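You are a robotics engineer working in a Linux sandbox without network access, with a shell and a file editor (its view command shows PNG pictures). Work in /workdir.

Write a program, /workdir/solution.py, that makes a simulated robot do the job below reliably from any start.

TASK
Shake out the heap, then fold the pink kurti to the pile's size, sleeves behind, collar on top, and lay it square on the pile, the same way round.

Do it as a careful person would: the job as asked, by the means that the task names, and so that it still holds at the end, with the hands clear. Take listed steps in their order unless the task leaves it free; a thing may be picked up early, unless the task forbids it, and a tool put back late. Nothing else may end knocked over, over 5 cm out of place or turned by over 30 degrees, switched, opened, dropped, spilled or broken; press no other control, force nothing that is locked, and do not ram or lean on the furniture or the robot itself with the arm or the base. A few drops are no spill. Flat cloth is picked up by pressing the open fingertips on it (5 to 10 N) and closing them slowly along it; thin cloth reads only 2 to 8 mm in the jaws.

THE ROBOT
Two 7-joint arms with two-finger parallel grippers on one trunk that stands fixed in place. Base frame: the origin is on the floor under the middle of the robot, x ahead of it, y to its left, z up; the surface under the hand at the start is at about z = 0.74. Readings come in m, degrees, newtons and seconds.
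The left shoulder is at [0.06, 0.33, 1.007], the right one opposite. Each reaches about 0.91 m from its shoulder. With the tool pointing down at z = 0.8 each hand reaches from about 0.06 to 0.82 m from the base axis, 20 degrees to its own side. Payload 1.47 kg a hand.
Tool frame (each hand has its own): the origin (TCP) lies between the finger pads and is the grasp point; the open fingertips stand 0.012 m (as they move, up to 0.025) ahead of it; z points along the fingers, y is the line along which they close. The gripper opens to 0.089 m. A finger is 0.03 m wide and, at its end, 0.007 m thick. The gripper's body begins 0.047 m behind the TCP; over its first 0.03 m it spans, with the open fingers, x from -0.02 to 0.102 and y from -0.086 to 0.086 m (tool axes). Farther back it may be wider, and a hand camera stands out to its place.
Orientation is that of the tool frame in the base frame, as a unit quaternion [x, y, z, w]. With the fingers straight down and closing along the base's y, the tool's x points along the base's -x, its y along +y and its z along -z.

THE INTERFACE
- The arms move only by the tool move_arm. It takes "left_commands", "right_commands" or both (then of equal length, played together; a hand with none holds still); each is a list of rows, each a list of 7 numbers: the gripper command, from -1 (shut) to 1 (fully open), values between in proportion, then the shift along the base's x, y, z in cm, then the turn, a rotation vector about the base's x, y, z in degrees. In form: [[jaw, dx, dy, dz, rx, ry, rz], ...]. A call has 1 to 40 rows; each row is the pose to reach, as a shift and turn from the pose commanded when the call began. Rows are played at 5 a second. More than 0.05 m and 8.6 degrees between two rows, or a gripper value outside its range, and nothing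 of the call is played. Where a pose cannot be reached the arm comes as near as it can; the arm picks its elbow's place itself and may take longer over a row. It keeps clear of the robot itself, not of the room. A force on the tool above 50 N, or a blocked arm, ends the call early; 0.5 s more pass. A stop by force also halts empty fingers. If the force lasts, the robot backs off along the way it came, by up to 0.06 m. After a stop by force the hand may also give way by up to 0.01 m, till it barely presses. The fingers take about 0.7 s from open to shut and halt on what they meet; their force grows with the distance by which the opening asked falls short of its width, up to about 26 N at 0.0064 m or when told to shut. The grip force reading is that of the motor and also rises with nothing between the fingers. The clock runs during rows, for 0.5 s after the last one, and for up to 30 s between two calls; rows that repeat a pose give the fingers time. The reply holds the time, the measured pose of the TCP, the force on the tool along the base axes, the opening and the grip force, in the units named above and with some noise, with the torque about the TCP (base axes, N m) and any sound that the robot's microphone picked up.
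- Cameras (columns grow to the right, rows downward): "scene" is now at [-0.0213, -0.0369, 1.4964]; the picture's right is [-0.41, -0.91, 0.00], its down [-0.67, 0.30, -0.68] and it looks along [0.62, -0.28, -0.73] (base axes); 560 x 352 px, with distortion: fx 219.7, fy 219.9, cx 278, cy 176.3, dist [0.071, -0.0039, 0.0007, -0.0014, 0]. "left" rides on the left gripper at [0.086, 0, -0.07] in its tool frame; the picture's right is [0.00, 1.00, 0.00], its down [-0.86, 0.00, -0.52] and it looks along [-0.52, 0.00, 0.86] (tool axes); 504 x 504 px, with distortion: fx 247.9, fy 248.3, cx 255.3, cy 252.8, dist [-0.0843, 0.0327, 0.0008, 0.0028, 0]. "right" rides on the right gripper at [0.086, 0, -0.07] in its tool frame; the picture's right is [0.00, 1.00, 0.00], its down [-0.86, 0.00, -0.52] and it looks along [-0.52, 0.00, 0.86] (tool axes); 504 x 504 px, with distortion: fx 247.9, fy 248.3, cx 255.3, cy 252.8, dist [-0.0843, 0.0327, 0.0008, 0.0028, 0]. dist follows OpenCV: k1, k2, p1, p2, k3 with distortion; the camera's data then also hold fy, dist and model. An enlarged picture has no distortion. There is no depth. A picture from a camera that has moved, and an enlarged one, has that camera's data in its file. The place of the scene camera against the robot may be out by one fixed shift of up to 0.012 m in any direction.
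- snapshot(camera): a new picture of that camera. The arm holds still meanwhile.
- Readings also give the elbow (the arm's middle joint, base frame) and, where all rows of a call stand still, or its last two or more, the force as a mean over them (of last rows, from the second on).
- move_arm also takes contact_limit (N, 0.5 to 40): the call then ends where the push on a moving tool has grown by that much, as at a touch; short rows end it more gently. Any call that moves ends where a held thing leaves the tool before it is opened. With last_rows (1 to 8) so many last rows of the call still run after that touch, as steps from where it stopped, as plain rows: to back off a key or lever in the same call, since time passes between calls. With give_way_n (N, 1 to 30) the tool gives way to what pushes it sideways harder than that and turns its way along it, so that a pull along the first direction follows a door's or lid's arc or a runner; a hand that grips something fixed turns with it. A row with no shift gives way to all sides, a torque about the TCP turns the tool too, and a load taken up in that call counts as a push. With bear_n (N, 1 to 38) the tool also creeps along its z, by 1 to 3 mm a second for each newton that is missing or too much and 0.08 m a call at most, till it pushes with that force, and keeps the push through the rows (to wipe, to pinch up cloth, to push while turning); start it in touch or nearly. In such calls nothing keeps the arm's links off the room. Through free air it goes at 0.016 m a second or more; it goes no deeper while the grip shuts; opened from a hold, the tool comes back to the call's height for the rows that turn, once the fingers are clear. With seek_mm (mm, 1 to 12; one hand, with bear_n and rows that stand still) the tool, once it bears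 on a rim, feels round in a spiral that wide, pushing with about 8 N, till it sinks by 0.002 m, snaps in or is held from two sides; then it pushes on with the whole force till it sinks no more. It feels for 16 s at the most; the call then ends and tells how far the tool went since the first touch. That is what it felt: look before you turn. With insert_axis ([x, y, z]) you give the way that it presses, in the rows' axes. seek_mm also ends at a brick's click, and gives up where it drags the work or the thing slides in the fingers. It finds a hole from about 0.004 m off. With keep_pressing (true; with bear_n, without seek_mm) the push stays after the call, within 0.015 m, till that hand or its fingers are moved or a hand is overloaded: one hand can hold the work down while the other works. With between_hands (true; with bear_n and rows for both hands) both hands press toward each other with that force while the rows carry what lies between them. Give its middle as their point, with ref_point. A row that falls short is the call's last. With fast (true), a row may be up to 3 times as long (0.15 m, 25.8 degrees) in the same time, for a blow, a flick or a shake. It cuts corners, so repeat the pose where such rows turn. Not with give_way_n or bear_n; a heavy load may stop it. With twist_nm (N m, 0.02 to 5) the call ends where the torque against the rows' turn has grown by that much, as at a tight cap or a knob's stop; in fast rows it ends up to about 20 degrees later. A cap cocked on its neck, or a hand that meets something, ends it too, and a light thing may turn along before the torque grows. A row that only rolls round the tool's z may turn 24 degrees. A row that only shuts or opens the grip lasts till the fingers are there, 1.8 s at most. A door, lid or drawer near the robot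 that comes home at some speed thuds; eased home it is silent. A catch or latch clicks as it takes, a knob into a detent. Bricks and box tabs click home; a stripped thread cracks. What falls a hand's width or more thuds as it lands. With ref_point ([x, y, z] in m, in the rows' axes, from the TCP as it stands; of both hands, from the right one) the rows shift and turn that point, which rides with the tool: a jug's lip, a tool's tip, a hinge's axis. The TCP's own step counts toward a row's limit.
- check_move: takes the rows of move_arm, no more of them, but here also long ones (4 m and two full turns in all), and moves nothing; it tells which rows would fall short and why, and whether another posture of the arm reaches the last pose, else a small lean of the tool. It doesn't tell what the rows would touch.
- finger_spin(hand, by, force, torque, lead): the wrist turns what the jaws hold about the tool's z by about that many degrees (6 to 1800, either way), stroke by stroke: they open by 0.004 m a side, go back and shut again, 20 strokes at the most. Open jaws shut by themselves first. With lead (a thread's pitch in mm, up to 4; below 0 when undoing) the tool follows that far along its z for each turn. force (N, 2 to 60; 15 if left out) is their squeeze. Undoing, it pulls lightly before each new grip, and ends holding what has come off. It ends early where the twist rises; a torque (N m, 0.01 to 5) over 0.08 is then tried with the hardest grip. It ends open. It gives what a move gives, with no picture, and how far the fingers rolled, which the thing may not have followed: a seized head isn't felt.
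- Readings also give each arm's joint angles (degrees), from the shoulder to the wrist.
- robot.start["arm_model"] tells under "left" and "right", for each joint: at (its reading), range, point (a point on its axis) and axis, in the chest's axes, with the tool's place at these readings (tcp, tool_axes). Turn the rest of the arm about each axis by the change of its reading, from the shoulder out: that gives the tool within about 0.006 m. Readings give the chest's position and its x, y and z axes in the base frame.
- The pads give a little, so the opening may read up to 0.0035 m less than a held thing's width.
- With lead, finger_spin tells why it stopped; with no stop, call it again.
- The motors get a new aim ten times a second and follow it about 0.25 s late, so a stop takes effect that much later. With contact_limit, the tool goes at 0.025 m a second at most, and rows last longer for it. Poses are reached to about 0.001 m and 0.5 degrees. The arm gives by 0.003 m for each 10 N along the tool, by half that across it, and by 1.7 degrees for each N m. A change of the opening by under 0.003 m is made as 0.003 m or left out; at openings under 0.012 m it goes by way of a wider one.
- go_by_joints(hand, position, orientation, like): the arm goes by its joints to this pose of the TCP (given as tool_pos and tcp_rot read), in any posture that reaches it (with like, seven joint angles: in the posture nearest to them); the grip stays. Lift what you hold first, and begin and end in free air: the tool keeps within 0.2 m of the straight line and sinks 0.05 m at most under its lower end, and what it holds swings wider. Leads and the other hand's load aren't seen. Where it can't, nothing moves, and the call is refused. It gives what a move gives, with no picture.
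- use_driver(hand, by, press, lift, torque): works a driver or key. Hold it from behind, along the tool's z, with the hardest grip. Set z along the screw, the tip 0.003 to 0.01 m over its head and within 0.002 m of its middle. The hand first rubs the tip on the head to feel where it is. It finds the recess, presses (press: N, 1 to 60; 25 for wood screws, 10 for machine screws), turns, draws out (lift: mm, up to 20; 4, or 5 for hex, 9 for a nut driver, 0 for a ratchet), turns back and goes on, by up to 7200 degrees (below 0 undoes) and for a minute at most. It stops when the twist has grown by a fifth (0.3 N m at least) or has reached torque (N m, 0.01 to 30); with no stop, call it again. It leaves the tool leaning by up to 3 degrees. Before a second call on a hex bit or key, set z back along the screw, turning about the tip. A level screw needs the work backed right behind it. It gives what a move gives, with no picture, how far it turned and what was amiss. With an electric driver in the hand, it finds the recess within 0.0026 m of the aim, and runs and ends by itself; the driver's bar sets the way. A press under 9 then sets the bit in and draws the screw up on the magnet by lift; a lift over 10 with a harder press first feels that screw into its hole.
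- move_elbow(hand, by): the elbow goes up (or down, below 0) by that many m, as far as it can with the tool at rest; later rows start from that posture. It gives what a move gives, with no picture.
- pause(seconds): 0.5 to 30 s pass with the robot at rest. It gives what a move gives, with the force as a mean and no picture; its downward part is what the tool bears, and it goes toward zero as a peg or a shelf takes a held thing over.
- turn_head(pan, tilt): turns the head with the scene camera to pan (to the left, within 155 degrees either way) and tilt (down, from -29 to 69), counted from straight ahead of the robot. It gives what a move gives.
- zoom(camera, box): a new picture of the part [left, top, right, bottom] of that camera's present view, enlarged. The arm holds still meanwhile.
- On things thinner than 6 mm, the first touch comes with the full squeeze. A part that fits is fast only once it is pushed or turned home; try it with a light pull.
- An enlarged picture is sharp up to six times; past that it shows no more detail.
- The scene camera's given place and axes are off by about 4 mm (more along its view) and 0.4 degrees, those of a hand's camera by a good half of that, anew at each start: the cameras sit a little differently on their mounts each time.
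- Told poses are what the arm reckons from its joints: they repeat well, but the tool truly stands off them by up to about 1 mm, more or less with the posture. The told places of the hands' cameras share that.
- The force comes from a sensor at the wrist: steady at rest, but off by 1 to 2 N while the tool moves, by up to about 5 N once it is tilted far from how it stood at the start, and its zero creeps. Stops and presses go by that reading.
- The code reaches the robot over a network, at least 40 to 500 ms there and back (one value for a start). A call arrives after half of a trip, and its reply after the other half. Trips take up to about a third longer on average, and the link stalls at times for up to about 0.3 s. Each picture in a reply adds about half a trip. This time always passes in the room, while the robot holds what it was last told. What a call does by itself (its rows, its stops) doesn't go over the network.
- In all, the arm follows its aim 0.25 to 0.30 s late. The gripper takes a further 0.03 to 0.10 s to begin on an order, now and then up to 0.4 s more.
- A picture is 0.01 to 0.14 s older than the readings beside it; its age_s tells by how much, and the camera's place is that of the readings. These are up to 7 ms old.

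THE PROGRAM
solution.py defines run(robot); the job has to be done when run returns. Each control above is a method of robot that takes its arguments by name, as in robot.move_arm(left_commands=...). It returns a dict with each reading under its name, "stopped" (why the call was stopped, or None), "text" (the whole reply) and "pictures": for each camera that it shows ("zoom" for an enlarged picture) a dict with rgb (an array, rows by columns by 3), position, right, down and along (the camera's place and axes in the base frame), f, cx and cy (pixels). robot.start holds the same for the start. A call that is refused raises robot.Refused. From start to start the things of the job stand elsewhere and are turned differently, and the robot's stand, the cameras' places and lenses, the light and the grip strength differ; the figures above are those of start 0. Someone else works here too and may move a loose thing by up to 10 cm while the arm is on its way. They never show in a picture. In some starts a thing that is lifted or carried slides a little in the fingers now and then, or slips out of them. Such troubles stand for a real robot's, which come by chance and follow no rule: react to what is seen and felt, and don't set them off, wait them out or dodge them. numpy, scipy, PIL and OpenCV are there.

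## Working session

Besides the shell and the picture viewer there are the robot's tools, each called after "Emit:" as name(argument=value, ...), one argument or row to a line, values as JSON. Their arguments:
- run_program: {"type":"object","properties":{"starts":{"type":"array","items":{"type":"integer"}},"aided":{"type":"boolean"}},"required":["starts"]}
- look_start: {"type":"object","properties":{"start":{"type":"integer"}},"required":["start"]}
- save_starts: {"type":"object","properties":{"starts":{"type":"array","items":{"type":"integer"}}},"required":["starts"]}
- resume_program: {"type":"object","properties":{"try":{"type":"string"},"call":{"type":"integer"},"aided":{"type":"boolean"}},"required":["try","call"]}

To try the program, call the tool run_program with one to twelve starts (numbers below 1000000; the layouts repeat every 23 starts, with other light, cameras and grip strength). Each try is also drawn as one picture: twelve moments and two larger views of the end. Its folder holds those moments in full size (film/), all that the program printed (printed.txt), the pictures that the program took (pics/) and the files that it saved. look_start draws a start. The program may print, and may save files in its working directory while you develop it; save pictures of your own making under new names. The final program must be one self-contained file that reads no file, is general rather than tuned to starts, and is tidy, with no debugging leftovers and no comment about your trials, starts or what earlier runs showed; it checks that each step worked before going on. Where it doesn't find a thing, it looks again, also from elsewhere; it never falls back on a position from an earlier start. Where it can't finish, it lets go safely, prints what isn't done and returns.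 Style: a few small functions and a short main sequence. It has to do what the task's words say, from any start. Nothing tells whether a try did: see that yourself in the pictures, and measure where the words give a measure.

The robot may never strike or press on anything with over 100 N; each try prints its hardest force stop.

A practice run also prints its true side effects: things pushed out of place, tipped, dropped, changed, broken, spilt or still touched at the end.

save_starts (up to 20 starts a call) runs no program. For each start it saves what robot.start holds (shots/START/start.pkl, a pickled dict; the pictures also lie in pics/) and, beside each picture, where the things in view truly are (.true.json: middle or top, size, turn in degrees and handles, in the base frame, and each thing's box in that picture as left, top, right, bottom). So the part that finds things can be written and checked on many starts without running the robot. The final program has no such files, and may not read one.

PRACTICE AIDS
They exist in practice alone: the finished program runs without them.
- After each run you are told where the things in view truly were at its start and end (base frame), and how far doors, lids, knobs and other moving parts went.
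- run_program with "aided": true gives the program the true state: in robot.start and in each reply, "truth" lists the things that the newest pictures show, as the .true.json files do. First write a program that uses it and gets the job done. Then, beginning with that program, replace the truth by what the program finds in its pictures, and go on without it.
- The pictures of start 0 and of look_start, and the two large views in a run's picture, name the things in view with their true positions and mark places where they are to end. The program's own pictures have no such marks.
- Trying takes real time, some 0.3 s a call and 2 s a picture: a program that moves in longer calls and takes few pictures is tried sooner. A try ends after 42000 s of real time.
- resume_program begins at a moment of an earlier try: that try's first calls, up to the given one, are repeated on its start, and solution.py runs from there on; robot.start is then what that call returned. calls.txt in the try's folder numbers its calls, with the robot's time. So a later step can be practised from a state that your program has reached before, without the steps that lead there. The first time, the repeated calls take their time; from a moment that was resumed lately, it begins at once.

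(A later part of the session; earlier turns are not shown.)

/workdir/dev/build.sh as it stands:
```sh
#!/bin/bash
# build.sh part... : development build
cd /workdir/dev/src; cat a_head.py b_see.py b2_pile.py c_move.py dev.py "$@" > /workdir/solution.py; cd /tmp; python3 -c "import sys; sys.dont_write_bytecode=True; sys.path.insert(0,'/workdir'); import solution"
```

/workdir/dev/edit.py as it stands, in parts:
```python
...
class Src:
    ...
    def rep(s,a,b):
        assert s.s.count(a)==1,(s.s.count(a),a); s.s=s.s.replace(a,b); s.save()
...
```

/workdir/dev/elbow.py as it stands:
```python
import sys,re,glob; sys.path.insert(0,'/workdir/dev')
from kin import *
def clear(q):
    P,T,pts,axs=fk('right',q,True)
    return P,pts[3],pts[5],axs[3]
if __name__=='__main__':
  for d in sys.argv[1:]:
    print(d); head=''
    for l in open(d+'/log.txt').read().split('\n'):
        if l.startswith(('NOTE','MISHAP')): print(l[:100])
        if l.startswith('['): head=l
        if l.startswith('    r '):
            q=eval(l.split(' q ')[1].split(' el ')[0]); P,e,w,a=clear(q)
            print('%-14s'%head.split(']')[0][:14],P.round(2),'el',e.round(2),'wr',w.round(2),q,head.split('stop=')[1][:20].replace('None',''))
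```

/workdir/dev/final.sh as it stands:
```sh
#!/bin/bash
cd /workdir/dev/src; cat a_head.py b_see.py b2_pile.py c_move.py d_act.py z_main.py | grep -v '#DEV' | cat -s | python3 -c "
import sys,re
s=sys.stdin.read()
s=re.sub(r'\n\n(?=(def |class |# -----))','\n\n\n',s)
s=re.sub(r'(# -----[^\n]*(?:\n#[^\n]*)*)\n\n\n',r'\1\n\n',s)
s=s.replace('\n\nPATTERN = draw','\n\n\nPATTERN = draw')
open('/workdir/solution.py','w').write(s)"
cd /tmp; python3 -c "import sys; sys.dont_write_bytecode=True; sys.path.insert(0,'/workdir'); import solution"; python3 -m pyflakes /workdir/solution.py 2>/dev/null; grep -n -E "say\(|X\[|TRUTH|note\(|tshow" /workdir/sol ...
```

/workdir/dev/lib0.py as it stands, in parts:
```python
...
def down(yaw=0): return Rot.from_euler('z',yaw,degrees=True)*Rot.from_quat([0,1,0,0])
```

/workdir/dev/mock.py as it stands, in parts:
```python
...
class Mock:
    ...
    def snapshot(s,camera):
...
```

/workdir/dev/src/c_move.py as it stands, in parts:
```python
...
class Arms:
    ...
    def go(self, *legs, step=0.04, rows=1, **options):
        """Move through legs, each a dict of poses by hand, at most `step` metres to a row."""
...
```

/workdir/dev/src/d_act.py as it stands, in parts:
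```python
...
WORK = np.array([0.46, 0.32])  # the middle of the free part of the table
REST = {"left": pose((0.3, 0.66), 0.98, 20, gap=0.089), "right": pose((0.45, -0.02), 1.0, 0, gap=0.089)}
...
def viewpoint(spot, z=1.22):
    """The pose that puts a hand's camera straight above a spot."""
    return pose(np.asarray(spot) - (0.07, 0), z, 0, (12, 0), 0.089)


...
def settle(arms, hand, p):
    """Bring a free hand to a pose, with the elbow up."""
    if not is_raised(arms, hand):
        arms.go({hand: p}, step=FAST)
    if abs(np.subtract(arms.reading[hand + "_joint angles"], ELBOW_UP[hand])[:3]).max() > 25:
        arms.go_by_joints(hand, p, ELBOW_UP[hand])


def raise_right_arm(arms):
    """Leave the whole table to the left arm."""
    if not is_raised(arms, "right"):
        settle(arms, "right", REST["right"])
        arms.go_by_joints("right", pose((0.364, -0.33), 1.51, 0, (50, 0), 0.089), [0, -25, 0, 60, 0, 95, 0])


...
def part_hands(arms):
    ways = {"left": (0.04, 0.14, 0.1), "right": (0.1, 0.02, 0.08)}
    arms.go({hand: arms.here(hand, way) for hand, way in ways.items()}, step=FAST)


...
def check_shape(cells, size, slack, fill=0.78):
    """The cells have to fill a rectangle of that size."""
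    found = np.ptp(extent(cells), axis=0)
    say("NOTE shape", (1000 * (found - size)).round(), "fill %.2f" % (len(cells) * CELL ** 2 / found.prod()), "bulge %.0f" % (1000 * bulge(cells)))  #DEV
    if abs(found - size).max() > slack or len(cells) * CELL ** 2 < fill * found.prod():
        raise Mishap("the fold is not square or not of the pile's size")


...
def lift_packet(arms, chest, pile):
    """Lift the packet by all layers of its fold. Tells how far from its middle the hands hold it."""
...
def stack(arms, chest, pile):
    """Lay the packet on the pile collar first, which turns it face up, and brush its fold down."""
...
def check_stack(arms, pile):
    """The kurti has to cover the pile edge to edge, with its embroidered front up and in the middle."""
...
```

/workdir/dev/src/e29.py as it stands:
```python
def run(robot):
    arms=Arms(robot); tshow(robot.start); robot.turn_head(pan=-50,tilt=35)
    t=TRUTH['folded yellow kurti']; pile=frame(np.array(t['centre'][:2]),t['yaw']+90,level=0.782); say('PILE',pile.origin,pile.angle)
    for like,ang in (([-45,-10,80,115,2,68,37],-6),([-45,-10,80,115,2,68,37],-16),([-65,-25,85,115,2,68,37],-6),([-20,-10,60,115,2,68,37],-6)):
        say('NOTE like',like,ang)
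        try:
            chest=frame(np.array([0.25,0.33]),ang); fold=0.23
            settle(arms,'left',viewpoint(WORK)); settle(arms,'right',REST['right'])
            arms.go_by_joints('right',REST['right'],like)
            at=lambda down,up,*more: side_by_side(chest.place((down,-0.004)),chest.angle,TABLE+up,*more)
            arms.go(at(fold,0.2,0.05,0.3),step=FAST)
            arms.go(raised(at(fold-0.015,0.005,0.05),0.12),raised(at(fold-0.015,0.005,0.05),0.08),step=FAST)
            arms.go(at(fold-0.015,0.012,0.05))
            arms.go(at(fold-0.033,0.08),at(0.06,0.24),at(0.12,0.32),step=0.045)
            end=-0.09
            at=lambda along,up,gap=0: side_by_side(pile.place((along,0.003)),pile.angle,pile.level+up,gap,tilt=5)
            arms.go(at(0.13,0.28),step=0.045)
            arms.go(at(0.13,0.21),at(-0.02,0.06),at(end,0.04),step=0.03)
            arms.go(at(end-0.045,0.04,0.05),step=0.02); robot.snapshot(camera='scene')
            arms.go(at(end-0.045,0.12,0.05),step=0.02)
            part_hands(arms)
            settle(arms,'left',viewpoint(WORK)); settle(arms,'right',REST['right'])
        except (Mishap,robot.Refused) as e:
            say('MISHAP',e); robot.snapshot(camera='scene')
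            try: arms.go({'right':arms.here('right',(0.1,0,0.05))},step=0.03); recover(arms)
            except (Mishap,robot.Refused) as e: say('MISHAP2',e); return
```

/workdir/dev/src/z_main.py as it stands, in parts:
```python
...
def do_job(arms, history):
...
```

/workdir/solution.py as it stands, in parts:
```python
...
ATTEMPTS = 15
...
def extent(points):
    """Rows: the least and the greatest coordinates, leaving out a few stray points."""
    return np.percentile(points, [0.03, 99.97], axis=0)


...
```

```bash
cd /workdir; for s in 20 22 4; do python3 dev/elbow.py runs/029_start$s | grep -A13 -E "NOTE like \[-65" | cut -c1-150; done; python3 - <<'E'
import cv2,numpy as np
ims=[cv2.imread(f'/workdir/runs/029_start19/pics/{n}_scene.png') for n in ('016','035','059','078')]
cv2.imwrite('/workdir/viz/a.png',np.vstack([np.hstack(ims[:2]),np.hstack(ims[2:])]))
E
```

```text
NOTE like [-65, -25, 85, 115, 2, 68, 37] -6
[settle        [ 0.45 -0.02  1.01] el [ 0.12 -0.29  1.3 ] wr [ 0.39 -0.07  1.26] [12, 4, 27, 105, -2, 71, 40] 
[go_by_joints  [ 0.45 -0.02  1.02] el [ 0.09 -0.24  1.29] wr [ 0.38 -0.06  1.26] [-73, -13, 105, 104, 13, 72, 29] 
[              [0.47 0.15 0.96] el [ 0.11 -0.1   1.18] wr [0.4 0.1 1.2] [-90, -49, 112, 75, 47, 83, 122] 
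[              [0.46 0.24 0.85] el [ 0.13 -0.06  1.11] wr [0.38 0.18 1.09] [-95, -65, 119, 62, 57, 75, 129] 
[              [0.46 0.24 0.77] el [ 0.14 -0.05  1.07] wr [0.4  0.19 1.02] [-98, -72, 122, 59, 59, 72, 129] 
[              [0.36 0.25 1.09] el [ 0.08 -0.11  1.2 ] wr [0.29 0.16 1.32] [-83, -45, 110, 58, 47, 89, 139] 
[              [ 0.47 -0.15  1.08] el [ 0.05 -0.23  1.29] wr [ 0.39 -0.15  1.33] [-58, -22, 69, 103, 18, 86, 104] 
[              [ 0.25 -0.13  0.85] el [-0.14 -0.24  1.21] wr [ 0.18 -0.14  1.09] [-12, -51, 62, 160, 49, 63, 104] 
[              [ 0.21 -0.12  0.85] el [-0.17 -0.28  1.18] wr [ 0.13 -0.14  1.09] [0, -58, 60, 164, 52, 67, 110] 
[              [ 0.2  -0.12  0.93] el [-0.19 -0.29  1.17] wr [ 0.13 -0.14  1.17] [-1, -64, 47, 156, 40, 82, 112] 
[part_hands    [ 0.3 -0.1  1. ] el [-0.1  -0.23  1.24] wr [ 0.23 -0.11  1.25] [-19, -45, 48, 134, 30, 82, 109] 
[go_by_joints< [ 0.3 -0.1  1. ] el [-0.1  -0.23  1.24] wr [ 0.23 -0.11  1.25] [-19, -45, 48, 134, 30, 82, 109] 
[settle        [ 0.46 -0.02  1.01] el [ 0.14 -0.31  1.29] wr [ 0.4  -0.08  1.26] [-17, 8, 58, 104, -7, 72, 43] 
NOTE like [-65, -25, 85, 115, 2, 68, 37] -6
[settle        [ 0.45 -0.02  1.01] el [ 0.13 -0.29  1.29] wr [ 0.4  -0.07  1.25] [8, 5, 31, 105, -2, 71, 40] 
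[go_by_joints  [ 0.45 -0.02  1.01] el [ 0.09 -0.24  1.29] wr [ 0.38 -0.06  1.26] [-73, -13, 105, 105, 13, 72, 29] 
[              [0.46 0.15 0.96] el [ 0.1  -0.1   1.19] wr [0.39 0.11 1.21] [-89, -49, 111, 75, 48, 83, 122] 
[              [0.46 0.24 0.85] el [ 0.13 -0.06  1.11] wr [0.39 0.18 1.09] [-96, -65, 119, 61, 57, 76, 128] 
[              [0.46 0.25 0.77] el [ 0.14 -0.05  1.07] wr [0.39 0.19 1.01] [-97, -72, 122, 60, 60, 71, 128] 
[              [0.36 0.25 1.09] el [ 0.09 -0.11  1.2 ] wr [0.29 0.15 1.32] [-84, -45, 110, 57, 47, 90, 139] 
[              [ 0.51 -0.23  1.08] el [ 0.09 -0.25  1.29] wr [ 0.44 -0.22  1.33] [-73, -16, 76, 100, 14, 85, 104] 
[              [ 0.29 -0.17  0.84] el [-0.1  -0.21  1.22] wr [ 0.22 -0.16  1.09] [-24, -47, 62, 159, 46, 60, 102] 
[              [ 0.25 -0.16  0.84] el [-0.15 -0.24  1.2 ] wr [ 0.18 -0.16  1.09] [-13, -55, 59, 164, 50, 65, 106] 
[              [ 0.25 -0.16  0.93] el [-0.17 -0.24  1.18] wr [ 0.18 -0.16  1.17] [-12, -61, 46, 156, 38, 79, 108] 
[part_hands    [ 0.35 -0.14  1.  ] el [-0.07 -0.21  1.25] wr [ 0.28 -0.14  1.25] [-31, -42, 50, 132, 29, 80, 107] 
[settle        [ 0.45 -0.02  1.01] el [ 0.14 -0.31  1.29] wr [ 0.4  -0.07  1.26] [-23, 10, 66, 104, -10, 72, 45] 
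[go_by_joints< [ 0.45 -0.03  1.02] el [ 0.12 -0.29  1.3 ] wr [ 0.39 -0.07  1.26] [7, 4, 32, 105, -3, 71, 40] 
NOTE like [-65, -25, 85, 115, 2, 68, 37] -6
[settle        [ 0.45 -0.02  1.01] el [ 0.12 -0.29  1.3 ] wr [ 0.39 -0.07  1.26] [17, 4, 22, 105, -2, 71, 40] 
[go_by_joints  [ 0.45 -0.02  1.01] el [ 0.08 -0.24  1.29] wr [ 0.38 -0.05  1.25] [-72, -14, 104, 105, 14, 72, 28] 
[              [0.46 0.15 0.96] el [ 0.1  -0.09  1.18] wr [0.39 0.11 1.2 ] [-88, -50, 110, 76, 48, 83, 121] 
[              [0.46 0.24 0.85] el [ 0.13 -0.06  1.11] wr [0.39 0.18 1.09] [-95, -65, 118, 62, 58, 76, 128] 
[              [0.45 0.25 0.78] el [ 0.14 -0.05  1.07] wr [0.39 0.19 1.02] [-98, -71, 124, 59, 58, 72, 129] 
[              [0.36 0.25 1.09] el [ 0.08 -0.11  1.2 ] wr [0.29 0.15 1.32] [-83, -45, 109, 59, 48, 90, 139] 
[              [ 0.54 -0.13  1.09] el [ 0.12 -0.2   1.27] wr [ 0.46 -0.13  1.34] [-94, -25, 100, 86, 23, 88, 66] 
[              [ 0.35 -0.24  0.84] el [-0.03 -0.21  1.26] wr [ 0.27 -0.22  1.09] [-36, -36, 58, 158, 38, 50, 48] 
[              [ 0.31 -0.27  0.84] el [-0.08 -0.21  1.24] wr [ 0.23 -0.24  1.09] [-29, -45, 51, 166, 40, 54, 45] 
[              [ 0.32 -0.26  0.93] el [-0.11 -0.2   1.21] wr [ 0.24 -0.24  1.17] [-29, -54, 40, 157, 32, 71, 45] 
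[part_hands    [ 0.41 -0.25  1.  ] el [-0.02 -0.21  1.27] wr [ 0.33 -0.23  1.25] [-43, -35, 47, 132, 24, 74, 50] 
[go_by_joints< [ 0.41 -0.25  1.  ] el [-0.02 -0.21  1.27] wr [ 0.33 -0.23  1.25] [-43, -35, 47, 132, 24, 74, 50] 
[settle        [ 0.45 -0.02  1.02] el [ 0.16 -0.33  1.29] wr [ 0.4  -0.08  1.26] [-32, 14, 77, 104, -14, 72, 49] 
```

View /workdir/viz/a.png

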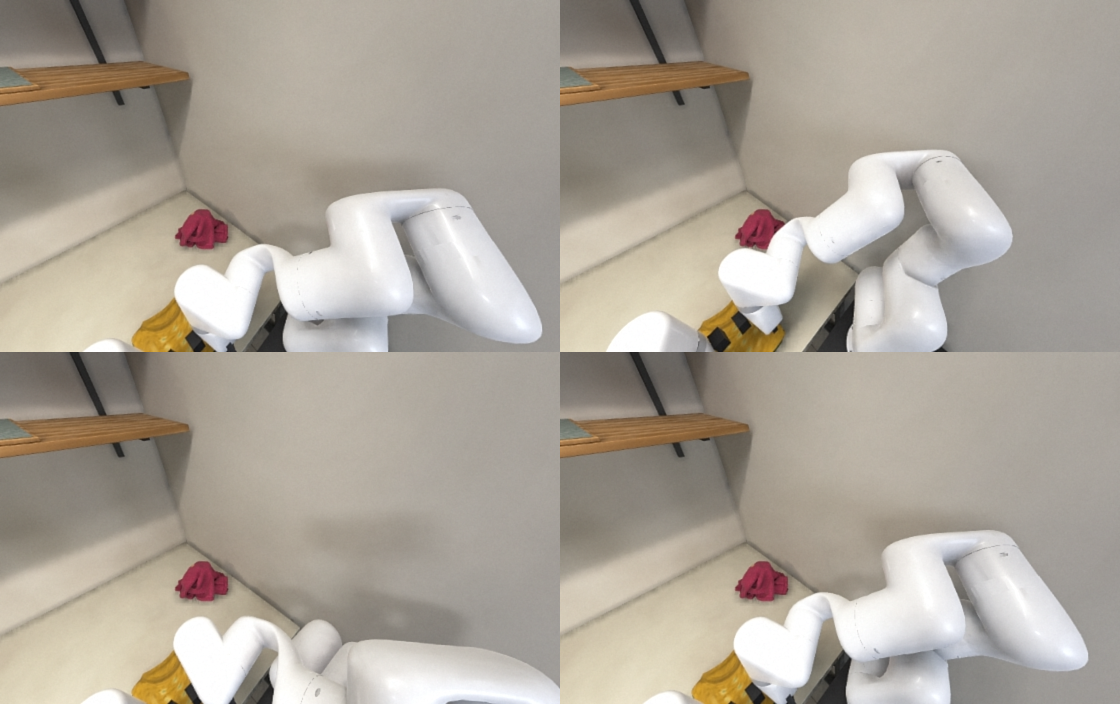

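```bash
cd /workdir; python3 - <<'E'
s=open('dev/src/e29.py').read()
a=s.index('    for like,ang in'); b=s.index('\n',a)
s=s[:a]+"    like=[-72,-14,104,105,14,72,28]\n    for ang,neck in ((-28,(0.25,0.42)),(-16,(0.25,0.36)),(-6,(0.3,0.4)),(10,(0.25,0.28)),(25,(0.27,0.24))):"+s[b:]
s=s.replace("np.array([0.25,0.33])","np.array(neck)").replace("            settle(arms,'left',viewpoint(WORK)); settle(arms,'right',REST['right'])\n            arms.go_by","            settle(arms,'left',viewpoint(WORK)); raise_right_arm(arms); settle(arms,'right',REST['right'])\n            arms.go_by").replace("; robot.snapshot(camera='scene')\n            arms.go(at(end-0.045,0.12","\n            arms.go(at(end-0.045,0.12")
s=s.replace("            part_hands(arms)\n            settle(arms,'left',viewpoint(WORK)); settle(arms,'right',REST['right'])","            part_hands(arms); raise_right_arm(arms)")
open('dev/src/e30.py','w').write(s); print(s)
E
bash dev/build.sh d_act.py e30.py
```

```text
def run(robot):
    arms=Arms(robot); tshow(robot.start); robot.turn_head(pan=-50,tilt=35)
    t=TRUTH['folded yellow kurti']; pile=frame(np.array(t['centre'][:2]),t['yaw']+90,level=0.782); say('PILE',pile.origin,pile.angle)
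    like=[-72,-14,104,105,14,72,28]
    for ang,neck in ((-28,(0.25,0.42)),(-16,(0.25,0.36)),(-6,(0.3,0.4)),(10,(0.25,0.28)),(25,(0.27,0.24))):
        say('NOTE like',like,ang)
        try:
            chest=frame(np.array(neck),ang); fold=0.23
            settle(arms,'left',viewpoint(WORK)); raise_right_arm(arms); settle(arms,'right',REST['right'])
            arms.go_by_joints('right',REST['right'],like)
            at=lambda down,up,*more: side_by_side(chest.place((down,-0.004)),chest.angle,TABLE+up,*more)
            arms.go(at(fold,0.2,0.05,0.3),step=FAST)
            arms.go(raised(at(fold-0.015,0.005,0.05),0.12),raised(at(fold-0.015,0.005,0.05),0.08),step=FAST)
            arms.go(at(fold-0.015,0.012,0.05))
            arms.go(at(fold-0.033,0.08),at(0.06,0.24),at(0.12,0.32),step=0.045)
            end=-0.09
            at=lambda along,up,gap=0: side_by_side(pile.place((along,0.003)),pile.angle,pile.level+up,gap,tilt=5)
            arms.go(at(0.13,0.28),step=0.045)
            arms.go(at(0.13,0.21),at(-0.02,0.06),at(end,0.04),step=0.03)
            arms.go(at(end-0.045,0.04,0.05),step=0.02)
            arms.go(at(end-0.045,0.12,0.05),step=0.02)
            part_hands(arms); raise_right_arm(arms)
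        except (Mishap,robot.Refused) as e:
            say('MISHAP',e); robot.snapshot(camera='scene')
            try: arms.go({'right':arms.here('right',(0.1,0,0.05))},step=0.03); recover(arms)
            except (Mishap,robot.Refused) as e: say('MISHAP2',e); return
```

Emit:
run_program(
  starts=[19,20,17,4,16,6],
  aided=true,
)

```text
start 19: the program ran to its end; ended at 180 s after 77 calls; force stops 0; side effects: none; picture: runs/030_start19/film.png
truly, at the start (base frame, m): pink kurti middle [0.644, -0.366, 0.772], its own corners (two of the hem, then the upper outer ends) [[0.652, -0.287, 0.741], [0.648, -0.36, 0.741], [0.539, -0.4, 0.741], [0.728, -0.324, 0.741]], the middle of its top edge [0.608, -0.446, 0.745], 21% lying open; folded yellow kurti middle [0.36, -0.107, 0.771], turned -91.0 degrees; folded green kurti middle [0.37, -0.105, 0.75], turned -94.0 degrees
truly, at the end (base frame, m): pink kurti middle [0.644, -0.366, 0.772], its own corners (two of the hem, then the upper outer ends) [[0.652, -0.287, 0.741], [0.648, -0.36, 0.741], [0.539, -0.4, 0.741], [0.728, -0.324, 0.741]], the middle of its top edge [0.608, -0.446, 0.745], 21% lying open; folded yellow kurti middle [0.36, -0.107, 0.771], turned -91.0 degrees; folded green kurti middle [0.37, -0.105, 0.75], turned -94.0 degrees

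start 20: the program ran to its end; ended at 174 s after 78 calls; force stops 0; side effects: none; picture: runs/030_start20/film.png
truly, at the start (base frame, m): pink kurti middle [0.674, -0.382, 0.772], its own corners (two of the hem, then the upper outer ends) [[0.671, -0.303, 0.741], [0.678, -0.375, 0.741], [0.575, -0.43, 0.741], [0.752, -0.328, 0.741]], the middle of its top edge [0.65, -0.465, 0.745], 21% lying open; folded yellow kurti middle [0.344, -0.082, 0.771], turned -95.0 degrees; folded green kurti middle [0.354, -0.084, 0.75], turned -97.0 degrees
truly, at the end (base frame, m): pink kurti middle [0.674, -0.382, 0.772], its own corners (two of the hem, then the upper outer ends) [[0.671, -0.303, 0.741], [0.678, -0.375, 0.741], [0.575, -0.43, 0.741], [0.752, -0.328, 0.741]], the middle of its top edge [0.65, -0.465, 0.745], 21% lying open; folded yellow kurti middle [0.344, -0.082, 0.771], turned -95.0 degrees; folded green kurti middle [0.354, -0.084, 0.75], turned -97.0 degrees

start 17: the program ran to its end; ended at 198 s after 80 calls; force stops 0; side effects: none; picture: runs/030_start17/film.png
truly, at the start (base frame, m): pink kurti middle [0.661, -0.354, 0.772], its own corners (two of the hem, then the upper outer ends) [[0.676, -0.276, 0.741], [0.666, -0.348, 0.741], [0.554, -0.378, 0.741], [0.749, -0.319, 0.741]], the middle of its top edge [0.619, -0.43, 0.745], 21% lying open; folded yellow kurti middle [0.39, -0.119, 0.771], turned -108.0 degrees; folded green kurti middle [0.399, -0.117, 0.75], turned -110.0 degrees
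truly, at the end (base frame, m): pink kurti middle [0.661, -0.354, 0.772], its own corners (two of the hem, then the upper outer ends) [[0.676, -0.276, 0.741], [0.666, -0.348, 0.741], [0.554, -0.378, 0.741], [0.749, -0.319, 0.741]], the middle of its top edge [0.619, -0.43, 0.745], 21% lying open; folded yellow kurti middle [0.39, -0.119, 0.771], turned -108.0 degrees; folded green kurti middle [0.399, -0.117, 0.75], turned -110.0 degrees

start 4: the program ran to its end; ended at 182 s after 82 calls; force stops 0; side effects: none; picture: runs/030_start4/film.png
truly, at the start (base frame, m): pink kurti middle [0.69, -0.316, 0.772], its own corners (two of the hem, then the upper outer ends) [[0.668, -0.239, 0.741], [0.692, -0.308, 0.741], [0.604, -0.385, 0.741], [0.753, -0.245, 0.741]], the middle of its top edge [0.686, -0.403, 0.745], 20% lying open; folded yellow kurti middle [0.4, -0.147, 0.771], turned -59.0 degrees; folded green kurti middle [0.406, -0.142, 0.75], turned -62.0 degrees
truly, at the end (base frame, m): pink kurti middle [0.69, -0.316, 0.772], its own corners (two of the hem, then the upper outer ends) [[0.668, -0.239, 0.741], [0.692, -0.308, 0.741], [0.604, -0.385, 0.741], [0.753, -0.245, 0.741]], the middle of its top edge [0.686, -0.403, 0.745], 20% lying open; folded yellow kurti middle [0.4, -0.147, 0.771], turned -59.0 degrees; folded green kurti middle [0.406, -0.142, 0.75], turned -62.0 degrees

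start 16: the program ran to its end; ended at 175 s after 79 calls; force stops 0; side effects: none; picture: runs/030_start16/film.png
truly, at the start (base frame, m): pink kurti middle [0.659, -0.266, 0.772], its own corners (two of the hem, then the upper outer ends) [[0.67, -0.187, 0.741], [0.663, -0.26, 0.741], [0.552, -0.295, 0.741], [0.745, -0.227, 0.741]], the middle of its top edge [0.619, -0.343, 0.745], 21% lying open; folded yellow kurti middle [0.409, -0.062, 0.771], turned -114.0 degrees; folded green kurti middle [0.419, -0.058, 0.75], turned -116.0 degrees
truly, at the end (base frame, m): pink kurti middle [0.659, -0.266, 0.772], its own corners (two of the hem, then the upper outer ends) [[0.67, -0.187, 0.741], [0.663, -0.26, 0.741], [0.552, -0.295, 0.741], [0.745, -0.227, 0.741]], the middle of its top edge [0.619, -0.343, 0.745], 21% lying open; folded yellow kurti middle [0.409, -0.062, 0.771], turned -114.0 degrees; folded green kurti middle [0.419, -0.058, 0.75], turned -116.0 degrees

start 6: the program ran to its end; ended at 182 s after 80 calls; force stops 0; side effects: none; picture: runs/030_start6/film.png
truly, at the start (base frame, m): pink kurti middle [0.667, -0.291, 0.772], its own corners (two of the hem, then the upper outer ends) [[0.641, -0.216, 0.741], [0.668, -0.284, 0.741], [0.586, -0.366, 0.741], [0.726, -0.217, 0.741]], the middle of its top edge [0.668, -0.378, 0.745], 21% lying open; folded yellow kurti middle [0.463, -0.099, 0.771], turned -91.0 degrees; folded green kurti middle [0.473, -0.097, 0.75], turned -94.0 degrees
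truly, at the end (base frame, m): pink kurti middle [0.667, -0.291, 0.772], its own corners (two of the hem, then the upper outer ends) [[0.641, -0.216, 0.741], [0.668, -0.284, 0.741], [0.586, -0.366, 0.741], [0.726, -0.217, 0.741]], the middle of its top edge [0.668, -0.378, 0.745], 21% lying open; folded yellow kurti middle [0.463, -0.099, 0.771], turned -91.0 degrees; folded green kurti middle [0.473, -0.097, 0.75], turned -94.0 degrees
```

```bash
cd /workdir; cp dev/final_v4.py solution.py; grep -c MISHAP runs/030_start*/log.txt; grep -h -E "refused|!!" runs/030_start*/log.txt | sort | uniq -c | sort -rn | head; python3 - <<'E'
import sys,re,glob; sys.path.insert(0,'/workdir/dev')
from elbow import *
for d in sorted(glob.glob('runs/030_*')):
    L=open(d+'/log.txt').read().split('NOTE like')[1:]
    for blk in L:
        ang=blk.split('\n')[0].split(']')[1]; qs=[];errs=[];ts=[];lq=[];lerr=[]
        for l in blk.split('\n'):
            if l.startswith('['): head=l
            if l.startswith('    r '):
                q=eval(l.split(' q ')[1].split(' el ')[0])
                if head.startswith('[go_by_joints]'): first=q
                if head.startswith('[]'): qs.append(q); errs.append(np.abs(np.array(re.findall(r'-?\d+',l.split('err')[1].split('F')[0]),int)).max()); ts.append(float(head.split('t=')[1].split()[0]))
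            if l.startswith('    l ') and head.startswith('[]'): lq.append(eval(l.split(' q ')[1].split(' el ')[0]))
        E=np.array([clear(q)[1] for q in qs]); qs=np.array(qs); lq=np.array(lq)
        print(d[-7:],ang,'first',first[:3],'elbow y %.2f..%.2f xmin %.2f zmin %.2f'%(E[:,1].min(),E[:,1].max(),E[:,0].min(),E[:,2].min()),'q7max',qs[:,6].max(),'q4max',qs[:,3].max(),'err',max(errs),'dt',np.diff(ts).round(1).tolist(),'left q7',lq[:,6].min(),lq[:,6].max())
E
```

```text
runs/030_start16/log.txt:0
runs/030_start17/log.txt:0
runs/030_start19/log.txt:0
runs/030_start20/log.txt:0
runs/030_start4/log.txt:0
runs/030_start6/log.txt:0
start16  -28 first [-72, -13, 105] elbow y -0.23..-0.04 xmin -0.12 zmin 1.07 q7max 164 q4max 148 err 1 dt [1.2, 1.8, 3.4, 3.2, 4.2, 1.2, 1.4] left q7 45 108
start16  -16 first [-72, -14, 103] elbow y -0.22..-0.05 xmin -0.12 zmin 1.08 q7max 149 q4max 148 err 2 dt [2.2, 1.2, 3.6, 3.5, 4.2, 1.2, 1.6] left q7 58 105
start16  -6 first [-73, -13, 106] elbow y -0.22..-0.05 xmin -0.12 zmin 1.05 q7max 136 q4max 148 err 2 dt [2.0, 1.2, 3.6, 3.8, 4.3, 1.2, 1.7] left q7 56 102
start16  10 first [-73, -13, 105] elbow y -0.22..-0.05 xmin -0.12 zmin 1.07 q7max 130 q4max 147 err 1 dt [1.4, 1.2, 3.4, 2.8, 4.4, 1.4, 1.8] left q7 77 109
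start16  25 first [-74, -13, 106] elbow y -0.22..-0.05 xmin -0.13 zmin 1.07 q7max 130 q4max 147 err 2 dt [2.0, 1.3, 3.1, 2.7, 3.4, 1.2, 1.6] left q7 76 107
start17  -28 first [-72, -14, 104] elbow y -0.25..-0.04 xmin -0.16 zmin 1.07 q7max 164 q4max 160 err 1 dt [2.3, 1.3, 3.6, 3.5, 4.5, 1.5, 1.9] left q7 46 119
start17  -16 first [-72, -15, 103] elbow y -0.25..-0.05 xmin -0.16 zmin 1.08 q7max 149 q4max 160 err 2 dt [2.3, 1.4, 3.1, 4.1, 4.5, 1.5, 2.1] left q7 58 116
start17  -6 first [-72, -14, 103] elbow y -0.24..-0.05 xmin -0.16 zmin 1.05 q7max 136 q4max 160 err 2 dt [2.3, 1.6, 3.4, 4.3, 4.5, 1.5, 1.8] left q7 59 117
start17  10 first [-71, -14, 102] elbow y -0.24..-0.06 xmin -0.16 zmin 1.07 q7max 121 q4max 160 err 2 dt [1.7, 1.5, 2.9, 4.0, 4.5, 2.3, 1.8] left q7 81 117
start17  25 first [-72, -14, 103] elbow y -0.24..-0.06 xmin -0.16 zmin 1.07 q7max 117 q4max 160 err 1 dt [1.7, 1.6, 3.2, 3.9, 4.5, 1.5, 1.9] left q7 75 121
start19  -28 first [-71, -14, 103] elbow y -0.27..-0.04 xmin -0.19 zmin 1.07 q7max 164 q4max 167 err 2 dt [1.4, 1.3, 3.5, 4.0, 4.4, 1.4, 1.7] left q7 46 143
start19  -16 first [-72, -14, 104] elbow y -0.27..-0.05 xmin -0.18 zmin 1.08 q7max 149 q4max 167 err 2 dt [1.4, 1.9, 3.0, 3.8, 4.4, 1.3, 1.8] left q7 58 141
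start19  -6 first [-72, -16, 102] elbow y -0.26..-0.05 xmin -0.19 zmin 1.05 q7max 136 q4max 167 err 2 dt [1.5, 1.4, 3.8, 4.0, 4.3, 1.5, 1.9] left q7 59 143
start19  10 first [-72, -13, 105] elbow y -0.27..-0.05 xmin -0.19 zmin 1.07 q7max 121 q4max 167 err 2 dt [1.4, 1.4, 3.2, 3.5, 3.6, 2.2, 1.7] left q7 78 141
start19  25 first [-72, -14, 104] elbow y -0.26..-0.05 xmin -0.19 zmin 1.07 q7max 104 q4max 166 err 1 dt [1.5, 1.5, 2.9, 3.7, 3.6, 1.5, 1.8] left q7 74 139
start20  -28 first [-73, -13, 106] elbow y -0.29..-0.04 xmin -0.18 zmin 1.07 q7max 164 q4max 164 err 1 dt [1.2, 1.2, 3.5, 3.7, 4.2, 1.2, 2.5] left q7 46 131
start20  -16 first [-71, -16, 101] elbow y -0.28..-0.05 xmin -0.19 zmin 1.08 q7max 148 q4max 164 err 2 dt [1.2, 1.1, 2.8, 3.5, 4.2, 2.1, 1.6] left q7 58 128
start20  -6 first [-72, -14, 104] elbow y -0.28..-0.05 xmin -0.19 zmin 1.05 q7max 136 q4max 164 err 2 dt [2.1, 1.2, 2.8, 3.7, 4.3, 2.0, 1.8] left q7 59 130
start20  10 first [-72, -13, 104] elbow y -0.28..-0.05 xmin -0.19 zmin 1.07 q7max 121 q4max 164 err 2 dt [1.5, 1.2, 3.0, 3.5, 4.2, 1.4, 1.7] left q7 78 128
start20  25 first [-72, -13, 104] elbow y -0.28..-0.06 xmin -0.19 zmin 1.07 q7max 111 q4max 164 err 2 dt [2.1, 1.3, 4.0, 2.6, 4.2, 2.1, 1.6] left q7 74 128
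_start4  -28 first [-72, -14, 104] elbow y -0.21..-0.04 xmin -0.11 zmin 1.08 q7max 165 q4max 165 err 1 dt [1.8, 1.1, 2.8, 3.6, 4.2, 1.9, 1.6] left q7 46 175
_start4  -16 first [-72, -14, 103] elbow y -0.21..-0.05 xmin -0.11 zmin 1.08 q7max 149 q4max 166 err 2 dt [1.1, 1.0, 3.6, 3.3, 4.4, 1.3, 1.6] left q7 58 175
_start4  -6 first [-71, -14, 102] elbow y -0.20..-0.05 xmin -0.11 zmin 1.05 q7max 137 q4max 166 err 2 dt [2.0, 1.2, 3.6, 3.6, 4.2, 1.2, 2.4] left q7 59 176
_start4  10 first [-72, -14, 103] elbow y -0.20..-0.05 xmin -0.11 zmin 1.07 q7max 120 q4max 165 err 1 dt [1.2, 1.2, 3.4, 3.2, 4.2, 2.0, 1.5] left q7 77 176
_start4  25 first [-71, -14, 103] elbow y -0.20..-0.06 xmin -0.11 zmin 1.07 q7max 104 q4max 165 err 1 dt [1.4, 1.9, 3.2, 2.4, 3.4, 1.3, 1.6] left q7 75 176
_start6  -28 first [-72, -13, 105] elbow y -0.20..-0.04 xmin -0.09 zmin 1.08 q7max 165 q4max 153 err 2 dt [1.1, 1.1, 3.5, 4.0, 4.3, 1.2, 1.8] left q7 46 136
_start6  -16 first [-72, -13, 105] elbow y -0.20..-0.05 xmin -0.09 zmin 1.08 q7max 150 q4max 153 err 3 dt [1.2, 1.4, 3.7, 3.7, 4.4, 1.2, 1.5] left q7 58 134
_start6  -6 first [-72, -13, 105] elbow y -0.20..-0.05 xmin -0.09 zmin 1.05 q7max 137 q4max 152 err 1 dt [2.0, 1.3, 3.0, 4.0, 4.2, 1.3, 1.7] left q7 59 135
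_start6  10 first [-73, -13, 105] elbow y -0.19..-0.05 xmin -0.09 zmin 1.07 q7max 121 q4max 152 err 1 dt [1.4, 1.3, 2.7, 2.8, 3.5, 1.3, 1.6] left q7 77 137
_start6  25 first [-73, -13, 105] elbow y -0.19..-0.05 xmin -0.09 zmin 1.07 q7max 104 q4max 152 err 1 dt [2.0, 2.1, 3.7, 3.5, 4.2, 1.3, 1.6] left q7 78 136
```

```bash
cd /workdir; ls runs/*/log.txt | cut -d/ -f2 | cut -c1-3 | sort | uniq -c | tr '\n' ' '; python3 - <<'E'
import sys,re,glob,collections; sys.path.insert(0,'/workdir/dev')
from elbow import *
R=collections.defaultdict(list)
for f in sorted(glob.glob('runs/02[0-8]_*/log.txt')+glob.glob('runs/01[7-9]_*/log.txt')):
    for l in open(f).read().split('\n'):
        if l.startswith('['): head=l
        if l.startswith('    r ') and ' q ' in l:
            q=eval(l.split(' q ')[1].split(' el ')[0]); P,e,w,a=clear(q)
            name='<'.join(head[1:].split(']')[0].split('<')[:3])
            R[name].append((round(e[1],3),round(w[1],3),q,f[5:-8],P.round(2).tolist()))
print()
for k,v in sorted(R.items(),key=lambda kv:min(kv[1])[0])[:22]:
    print('%-52s'%k,len(v),'p10 %.3f'%np.percentile([x[0] for x in v],10),*min(v))
E
grep -l blocked runs/*/printed.txt runs/*/log.txt | head -30
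```

```text
      8 007       8 008      12 009      12 010       1 011      12 012       4 013      12 014      12 015      12 016       6 017      12 018      12 019      12 020      12 021      12 022      12 027       4 029       6 030 
let_go<stack                                         52 p10 -0.346 -0.391 -0.189 [29, -40, 15, 161, 14, 57, 127] 017_start20 [0.25, -0.14, 0.91]
stack                                                298 p10 -0.321 -0.373 -0.16 [22, -46, 30, 159, 22, 66, 128] 021_start20 [0.21, -0.12, 0.91]
search<shake_out                                     84 p10 -0.347 -0.35 -0.264 [8, -59, 12, 161, -1, 38, 18] 020_start0 [0.39, -0.24, 1.06]
part_hands<stack                                     93 p10 -0.316 -0.347 -0.164 [22, -24, 12, 137, 8, 65, 123] 017_start20 [0.35, -0.11, 0.99]
pick_up<shake_out                                    60 p10 -0.338 -0.339 -0.23 [22, -13, -4, 124, -1, 68, -71] 021_start5 [0.45, -0.21, 1.01]
go_by_joints<pick_up<shake_out                       60 p10 -0.282 -0.335 -0.349 [9, -3, -12, 136, -21, 48, -79] 022_start12 [0.47, -0.4, 0.88]
go_by_joints<raise_right_arm<pat                     22 p10 -0.333 -0.335 -0.333 [3, -26, -1, 61, -1, 94, 0] 021_start20 [0.35, -0.33, 1.52]
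go_by_joints<raise_right_arm<check_stack             22 p10 -0.334 -0.334 -0.334 [2, -26, -1, 61, -1, 94, 0] 018_start20 [0.35, -0.33, 1.52]
go_by_joints<raise_right_arm                         19 p10 -0.332 -0.334 -0.334 [2, -26, -1, 61, -1, 95, 0] 020_start14 [0.35, -0.33, 1.52]
go_by_joints<raise_right_arm<pick_up                 12 p10 -0.332 -0.333 -0.328 [2, -25, 0, 60, -1, 95, 0] 020_start8 [0.35, -0.32, 1.52]
recover                                              15 p10 -0.332 -0.332 -0.329 [1, -28, 0, 63, -1, 93, 0] 020_start20 [0.34, -0.33, 1.52]
pinch<pick_up<shake_out                              180 p10 -0.271 -0.331 -0.347 [9, 2, -12, 138, -22, 41, -76] 022_start12 [0.48, -0.39, 0.84]
go_by_joints<raise_right_arm<find_pile               67 p10 -0.330 -0.331 -0.329 [1, -26, 0, 61, -1, 94, 0] 022_start1 [0.35, -0.33, 1.52]
go_by_joints<raise_right_arm<lay_again               14 p10 -0.331 -0.331 -0.329 [1, -26, 0, 61, 0, 94, 0] 020_start15 [0.35, -0.32, 1.52]
go_by_joints<settle<find_pile                        5 p10 -0.330 -0.33 -0.33 [0, -25, 0, 61, 0, 95, 0] 020_start15 [0.36, -0.33, 1.51]
go_by_joints<settle<survey                           15 p10 -0.330 -0.33 -0.33 [0, -26, 0, 61, 0, 94, 0] 020_start13 [0.35, -0.33, 1.52]
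settle                                               36 p10 -0.306 -0.328 -0.078 [-30, 14, 75, 104, -14, 73, 48] 017_start22 [0.45, -0.02, 1.01]
find_pile                                            12 p10 -0.328 -0.328 -0.196 [6, -35, 17, 118, 5, 85, 21] 017_start20 [0.36, -0.17, 1.16]
settle<raise_right_arm                               19 p10 -0.296 -0.328 -0.078 [-30, 14, 75, 104, -14, 73, 49] 020_start22 [0.45, -0.02, 1.01]
hang_and_trail<take_far_corner<lay_by_corners        240 p10 -0.321 -0.325 -0.279 [46, -1, -36, 65, 0, 106, -40] 021_start22 [0.49, -0.26, 1.29]
settle<raise_right_arm<pat                           22 p10 -0.296 -0.32 -0.075 [-29, 11, 73, 105, -12, 72, 47] 022_start1 [0.45, -0.02, 1.01]
go_by_joints<settle                                  14 p10 -0.314 -0.317 -0.16 [6, -26, 25, 136, 14, 66, 117] 017_start20 [0.36, -0.12, 0.99]
runs/024_start107/printed.txt
runs/028_start203/printed.txt
runs/007_start11/log.txt
runs/007_start4/log.txt
runs/007_start5/log.txt
runs/007_start6/log.txt
runs/008_start1/log.txt
runs/008_start16/log.txt
runs/008_start24/log.txt
runs/008_start26/log.txt
runs/008_start3/log.txt
runs/008_start32/log.txt
runs/008_start9/log.txt
runs/009_start0/log.txt
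runs/009_start10/log.txt
runs/009_start14/log.txt
runs/009_start18/log.txt
runs/009_start20/log.txt
runs/009_start22/log.txt
runs/009_start5/log.txt
runs/009_start8/log.txt
runs/012_start11/log.txt
runs/012_start2/log.txt
runs/012_start3/log.txt
runs/012_start6/log.txt
runs/012_start7/log.txt
runs/012_start9/log.txt
runs/029_start19/log.txt
runs/029_start20/log.txt
runs/029_start22/log.txt
```

```bash
cd /workdir/dev; cat edit.py; sed -n 455,498p src/d_act.py; cat src/z_main.py; grep -n OFF_WALL src/*.py | grep -v "src/e"; cat ../runs/024_start107/printed.txt | cut -c1-200
```

```text
import re
class Src:
    def __init__(s,p): s.p='/workdir/dev/src/'+p; s.s=open(s.p).read()
    def fn(s,name,new):
        i=s.s.index('def '+name+'('); j=re.search(r'\n\n\n',s.s[i:]); j=i+j.end() if j else len(s.s)
        s.s=s.s[:i]+(new.strip('\n')+'\n\n\n' if new else '')+s.s[j:]; s.save()
    def rep(s,a,b):
        assert s.s.count(a)==1,(s.s.count(a),a); s.s=s.s.replace(a,b); s.save()
    def save(s): open(s.p,'w').write(s.s.rstrip('\n')+'\n')


def stack(arms, chest, pile):
    """Lay the packet on the pile collar first, which turns it face up, and brush its fold down."""
    end = 0.015 - lift_packet(arms, chest, pile)
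    at = lambda along, up, gap=0: side_by_side(pile.place((along, 0.003)), pile.angle, pile.level + up,
                                               gap, tilt=5)
    arms.go(at(0.13, 0.28), step=0.045)
    arms.robot.snapshot(camera="scene")  #DEV
    arms.go(*[at(0.13, 0.28)] * 3, at(0.13, 0.21), at(-0.02, 0.06), at(end, 0.04), step=0.03)
    check_hold(arms, HANDS)
    say("NOTE held", [round(1e4 * arms.reading[hand + "_opening"]) for hand in HANDS], arms.reading["left_grip_force"], arms.reading["left_contact_force"][0], arms.reading["right_contact_force"][0])  #DEV
    arms.go(*[at(end, 0.04, 0.05)] * 2, at(end - 0.045, 0.04, 0.05), at(end - 0.045, 0.12, 0.05), step=0.02)
    part_hands(arms)


def pat(arms, pile):
    """Press the packet flat along its fold and over the sleeves."""
    raise_right_arm(arms)
    for along in (-0.095, -0.06, 0.03):
        for across in (-0.022, 0.022):
            above = {"left": pose(pile.place((along, across)), pile.level + 0.065, pile.angle, gap=0.089)}
            arms.go(raised(above, 0.02), above, step=FAST)
            arms.go(raised(above, -0.07), contact_limit=8)
            arms.go(above)


def check_stack(arms, pile):
    """The kurti has to cover the pile edge to edge, with its embroidered front up and in the middle."""
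    arms.go({"left": viewpoint(pile.origin, 1.17)}, step=FAST)
    view = arms.look("left", pile.level + 0.02)
    mask = ndimage.binary_fill_holes(biggest(view.pink))
    stitches = view.warm & ndimage.binary_erosion(mask, iterations=3)
    side_view(arms, pile)  #DEV
    if area(mask) < 0.02 or stitches.sum() < 30:
        raise Mishap("the kurti is not face up on the pile")
    cells = pile.own(CELLS[mask])
    overhang = extent(cells) * [[-1], [1]] - np.array([pile.length, pile.width]) / 2
    aside = pile.own(CELLS[stitches])[:, 1].mean() - extent(cells)[:, 1].mean()
    say("NOTE stack", (1000 * overhang.T.ravel()).round(), "aside %.3f" % aside, "bare %.4f" % area(view.yellow & ~grow(mask, 0.024)), "top", TRUTH.get("pink kurti", {}).get("top_z"), TRUTH.get("pink kurti", {}).get("centre", [0] * 3)[2])  #DEV
    check_shape(cells, (pile.length, pile.width), 0.02, fill=0.86)
    if (overhang.max() > 0.015 or overhang.min() < -0.02 or bulge(cells) > 0.012 or abs(aside) > 0.018
            or area(view.yellow & ~grow(mask, 0.024)) > 0.0004):
        raise Mishap("the kurti is not square on the pile")


# ---------------------------------------------------------------- the job

def do_job(arms, history):
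    fit = shake_out(arms, history)
    pile = find_pile(arms)
    cloth, chest = fold_sides(arms, fit, pile)
    fold_hem(arms, cloth, chest, pile)
    pile = find_pile(arms)
    stack(arms, chest, pile)
    history.append("stacked")
    pat(arms, pile)
    check_stack(arms, pile)


def run(robot):
    arms = Arms(robot)
    history = ["heap"]  # how the kurti has been laid so far, and the mishaps between
    for _ in range(ATTEMPTS):
        try:
            do_job(arms, history)
            print("Done: the kurti lies folded on the pile.")
            return
        except (Mishap, robot.Refused) as trouble:
            print(f"At {arms.reading['t']:.0f} s: {trouble}")
            if arms.reading["t"] > (LAST_RESTACK if history[-1] == "stacked" else LAST_LAY):
                break
            history.append("mishap")
    with suppress(Mishap, robot.Refused):
        put_down(arms)
        recover(arms)
    print("Not done: the kurti is not folded neatly on the pile.")
src/d_act.py:8:OFF_WALL_AT_HEAP = [35, 35, -45, 112, 0, 45, -90]  # postures that keep the right forearm off the wall
src/d_act.py:9:OFF_WALL_AT_PILE = [-45, -10, 80, 115, 2, 68, 37]
src/d_act.py:189:    arms.go_by_joints("right", grip + [0, 0, 0.12, 0, 0, 0, 0], OFF_WALL_AT_HEAP)
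src/d_act.py:443:    arms.go_by_joints("right", REST["right"], OFF_WALL_AT_PILE)
At 390 s: stopped in row 12 (right hand): the arm was blocked (forearm on something outside); the commanded pose is now the measured one
At 392 s: stopped in row 3 (right hand): the arm was blocked (forearm on something outside); the commanded pose is now the measured one
At 396 s: an arm fell short
At 400 s: an arm fell short
At 402 s: an arm fell short
At 405 s: an arm fell short
At 407 s: an arm fell short
At 410 s: an arm fell short
At 414 s: an arm fell short
At 417 s: an arm fell short
At 419 s: an arm fell short
At 422 s: an arm fell short
At 424 s: an arm fell short
At 427 s: an arm fell short
At 430 s: an arm fell short
Not done: the kurti is not folded neatly on the pile.
```

```bash
cd /workdir/dev; python3 - <<'E'
from edit import Src
d=Src('d_act.py')
d.rep("OFF_WALL_AT_PILE = [-45, -10, 80, 115, 2, 68, 37]","OFF_WALL_AT_PILE = [-72, -14, 104, 105, 14, 72, 28]")
d.rep('''def stack(arms, chest, pile):
    """Lay the packet on the pile collar first, which turns it face up, and brush its fold down."""
    end = 0.015 - lift_packet(arms, chest, pile)
''','''def stack(arms, chest, pile, misses):
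    """Lay the packet on the pile collar first, which turns it face up, and brush its fold down.
    If it has been laid too near or too far before, aim against that."""
    end = 0.015 - lift_packet(arms, chest, pile) - np.clip(0.6 * sum(misses), -0.012, 0.012)
''')
d.rep('''def check_stack(arms, pile):
    """The kurti has to cover the pile edge to edge, with its embroidered front up and in the middle."""
''','''def check_stack(arms, pile, misses):
    """The kurti has to cover the pile edge to edge, with its embroidered front up and in the middle.
    Notes in `misses` how far it lies off, along the pile."""
''')
d.rep('''    check_shape(cells, (pile.length, pile.width), 0.02, fill=0.86)
''','''    check_shape(cells, (pile.length, pile.width), 0.02, fill=0.86)
    misses.append(np.clip(extent(cells)[:, 0].mean(), -0.02, 0.02))
''')
z=Src('z_main.py')
z.rep("def do_job(arms, history):","def do_job(arms, history, misses):")
z.rep("    stack(arms, chest, pile)\n","    stack(arms, chest, pile, misses)\n")
z.rep("check_stack(arms, pile)\n","check_stack(arms, pile, misses)\n")
z.rep("    for _ in range(ATTEMPTS):","    misses = []\n    for _ in range(ATTEMPTS):")
z.rep("            do_job(arms, history)","            do_job(arms, history, misses)")
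E
bash final.sh; cd ..; diff dev/final_v4.py solution.py; python3 dev/mock.py 2 | grep -v -E "grep" | tail -12; tail -30 runs/024_start107/calls.txt | head -0; grep -n "" runs/024_start107/calls.txt | awk '$2>360 && $2<396'
```

```text
907 /workdir/solution.py
399c399
< OFF_WALL_AT_PILE = [-45, -10, 80, 115, 2, 68, 37]
---
> OFF_WALL_AT_PILE = [-72, -14, 104, 105, 14, 72, 28]
833,835c833,836
< def stack(arms, chest, pile):
<     """Lay the packet on the pile collar first, which turns it face up, and brush its fold down."""
<     end = 0.015 - lift_packet(arms, chest, pile)
---
> def stack(arms, chest, pile, misses):
>     """Lay the packet on the pile collar first, which turns it face up, and brush its fold down.
>     If it has been laid too near or too far before, aim against that."""
>     end = 0.015 - lift_packet(arms, chest, pile) - np.clip(0.6 * sum(misses), -0.012, 0.012)
856,857c857,859
< def check_stack(arms, pile):
<     """The kurti has to cover the pile edge to edge, with its embroidered front up and in the middle."""
---
> def check_stack(arms, pile, misses):
>     """The kurti has to cover the pile edge to edge, with its embroidered front up and in the middle.
>     Notes in `misses` how far it lies off, along the pile."""
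867a870
>     misses.append(np.clip(extent(cells)[:, 0].mean(), -0.02, 0.02))
875c878
< def do_job(arms, history):
---
> def do_job(arms, history, misses):
881c884
<     stack(arms, chest, pile)
---
>     stack(arms, chest, pile, misses)
884c887
<     check_stack(arms, pile)
---
>     check_stack(arms, pile, misses)
889a893
>     misses = []
892c896
<             do_job(arms, history)
---
>             do_job(arms, history, misses)
WALL [ 0.42 -0.22  1.03] [-0.04 -0.35  1.29] [ 0.29 -0.24  1.24] [ 15. -31.   4. 140.  -4.  55. -33.] pick_up
WALL [ 0.44 -0.21  1.02] [ 0.   -0.35  1.3 ] [ 0.33 -0.23  1.25] [ 20. -22.  -1. 132.  -3.  62. -51.] pick_up
At 231 s: the kurti is not face up on the pile
At 384 s: the kurti is not face up on the pile
At 537 s: the kurti is not face up on the pile
At 689 s: the kurti is not face up on the pile
At 842 s: the kurti is not face up on the pile
At 995 s: the kurti is not face up on the pile
At 1147 s: the kurti is not face up on the pile
At 1300 s: the kurti is not face up on the pile
Not done: the kurti is not folded neatly on the pile.
variant 2 t 1308
172:172 361.2 s move_arm
173:173 368.4 s move_arm
174:174 370.0 s move_arm
175:175 371.9 s move_arm
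176:176 373.2 s move_arm
177:177 375.7 s move_arm
178:178 380.4 s move_arm
179:179 382.0 s move_arm
180:180 384.0 s move_arm
181:181 385.6 s move_arm
182:182 389.5 s move_arm
183:183 391.9 s move_arm
184:184 393.9 s move_arm
```

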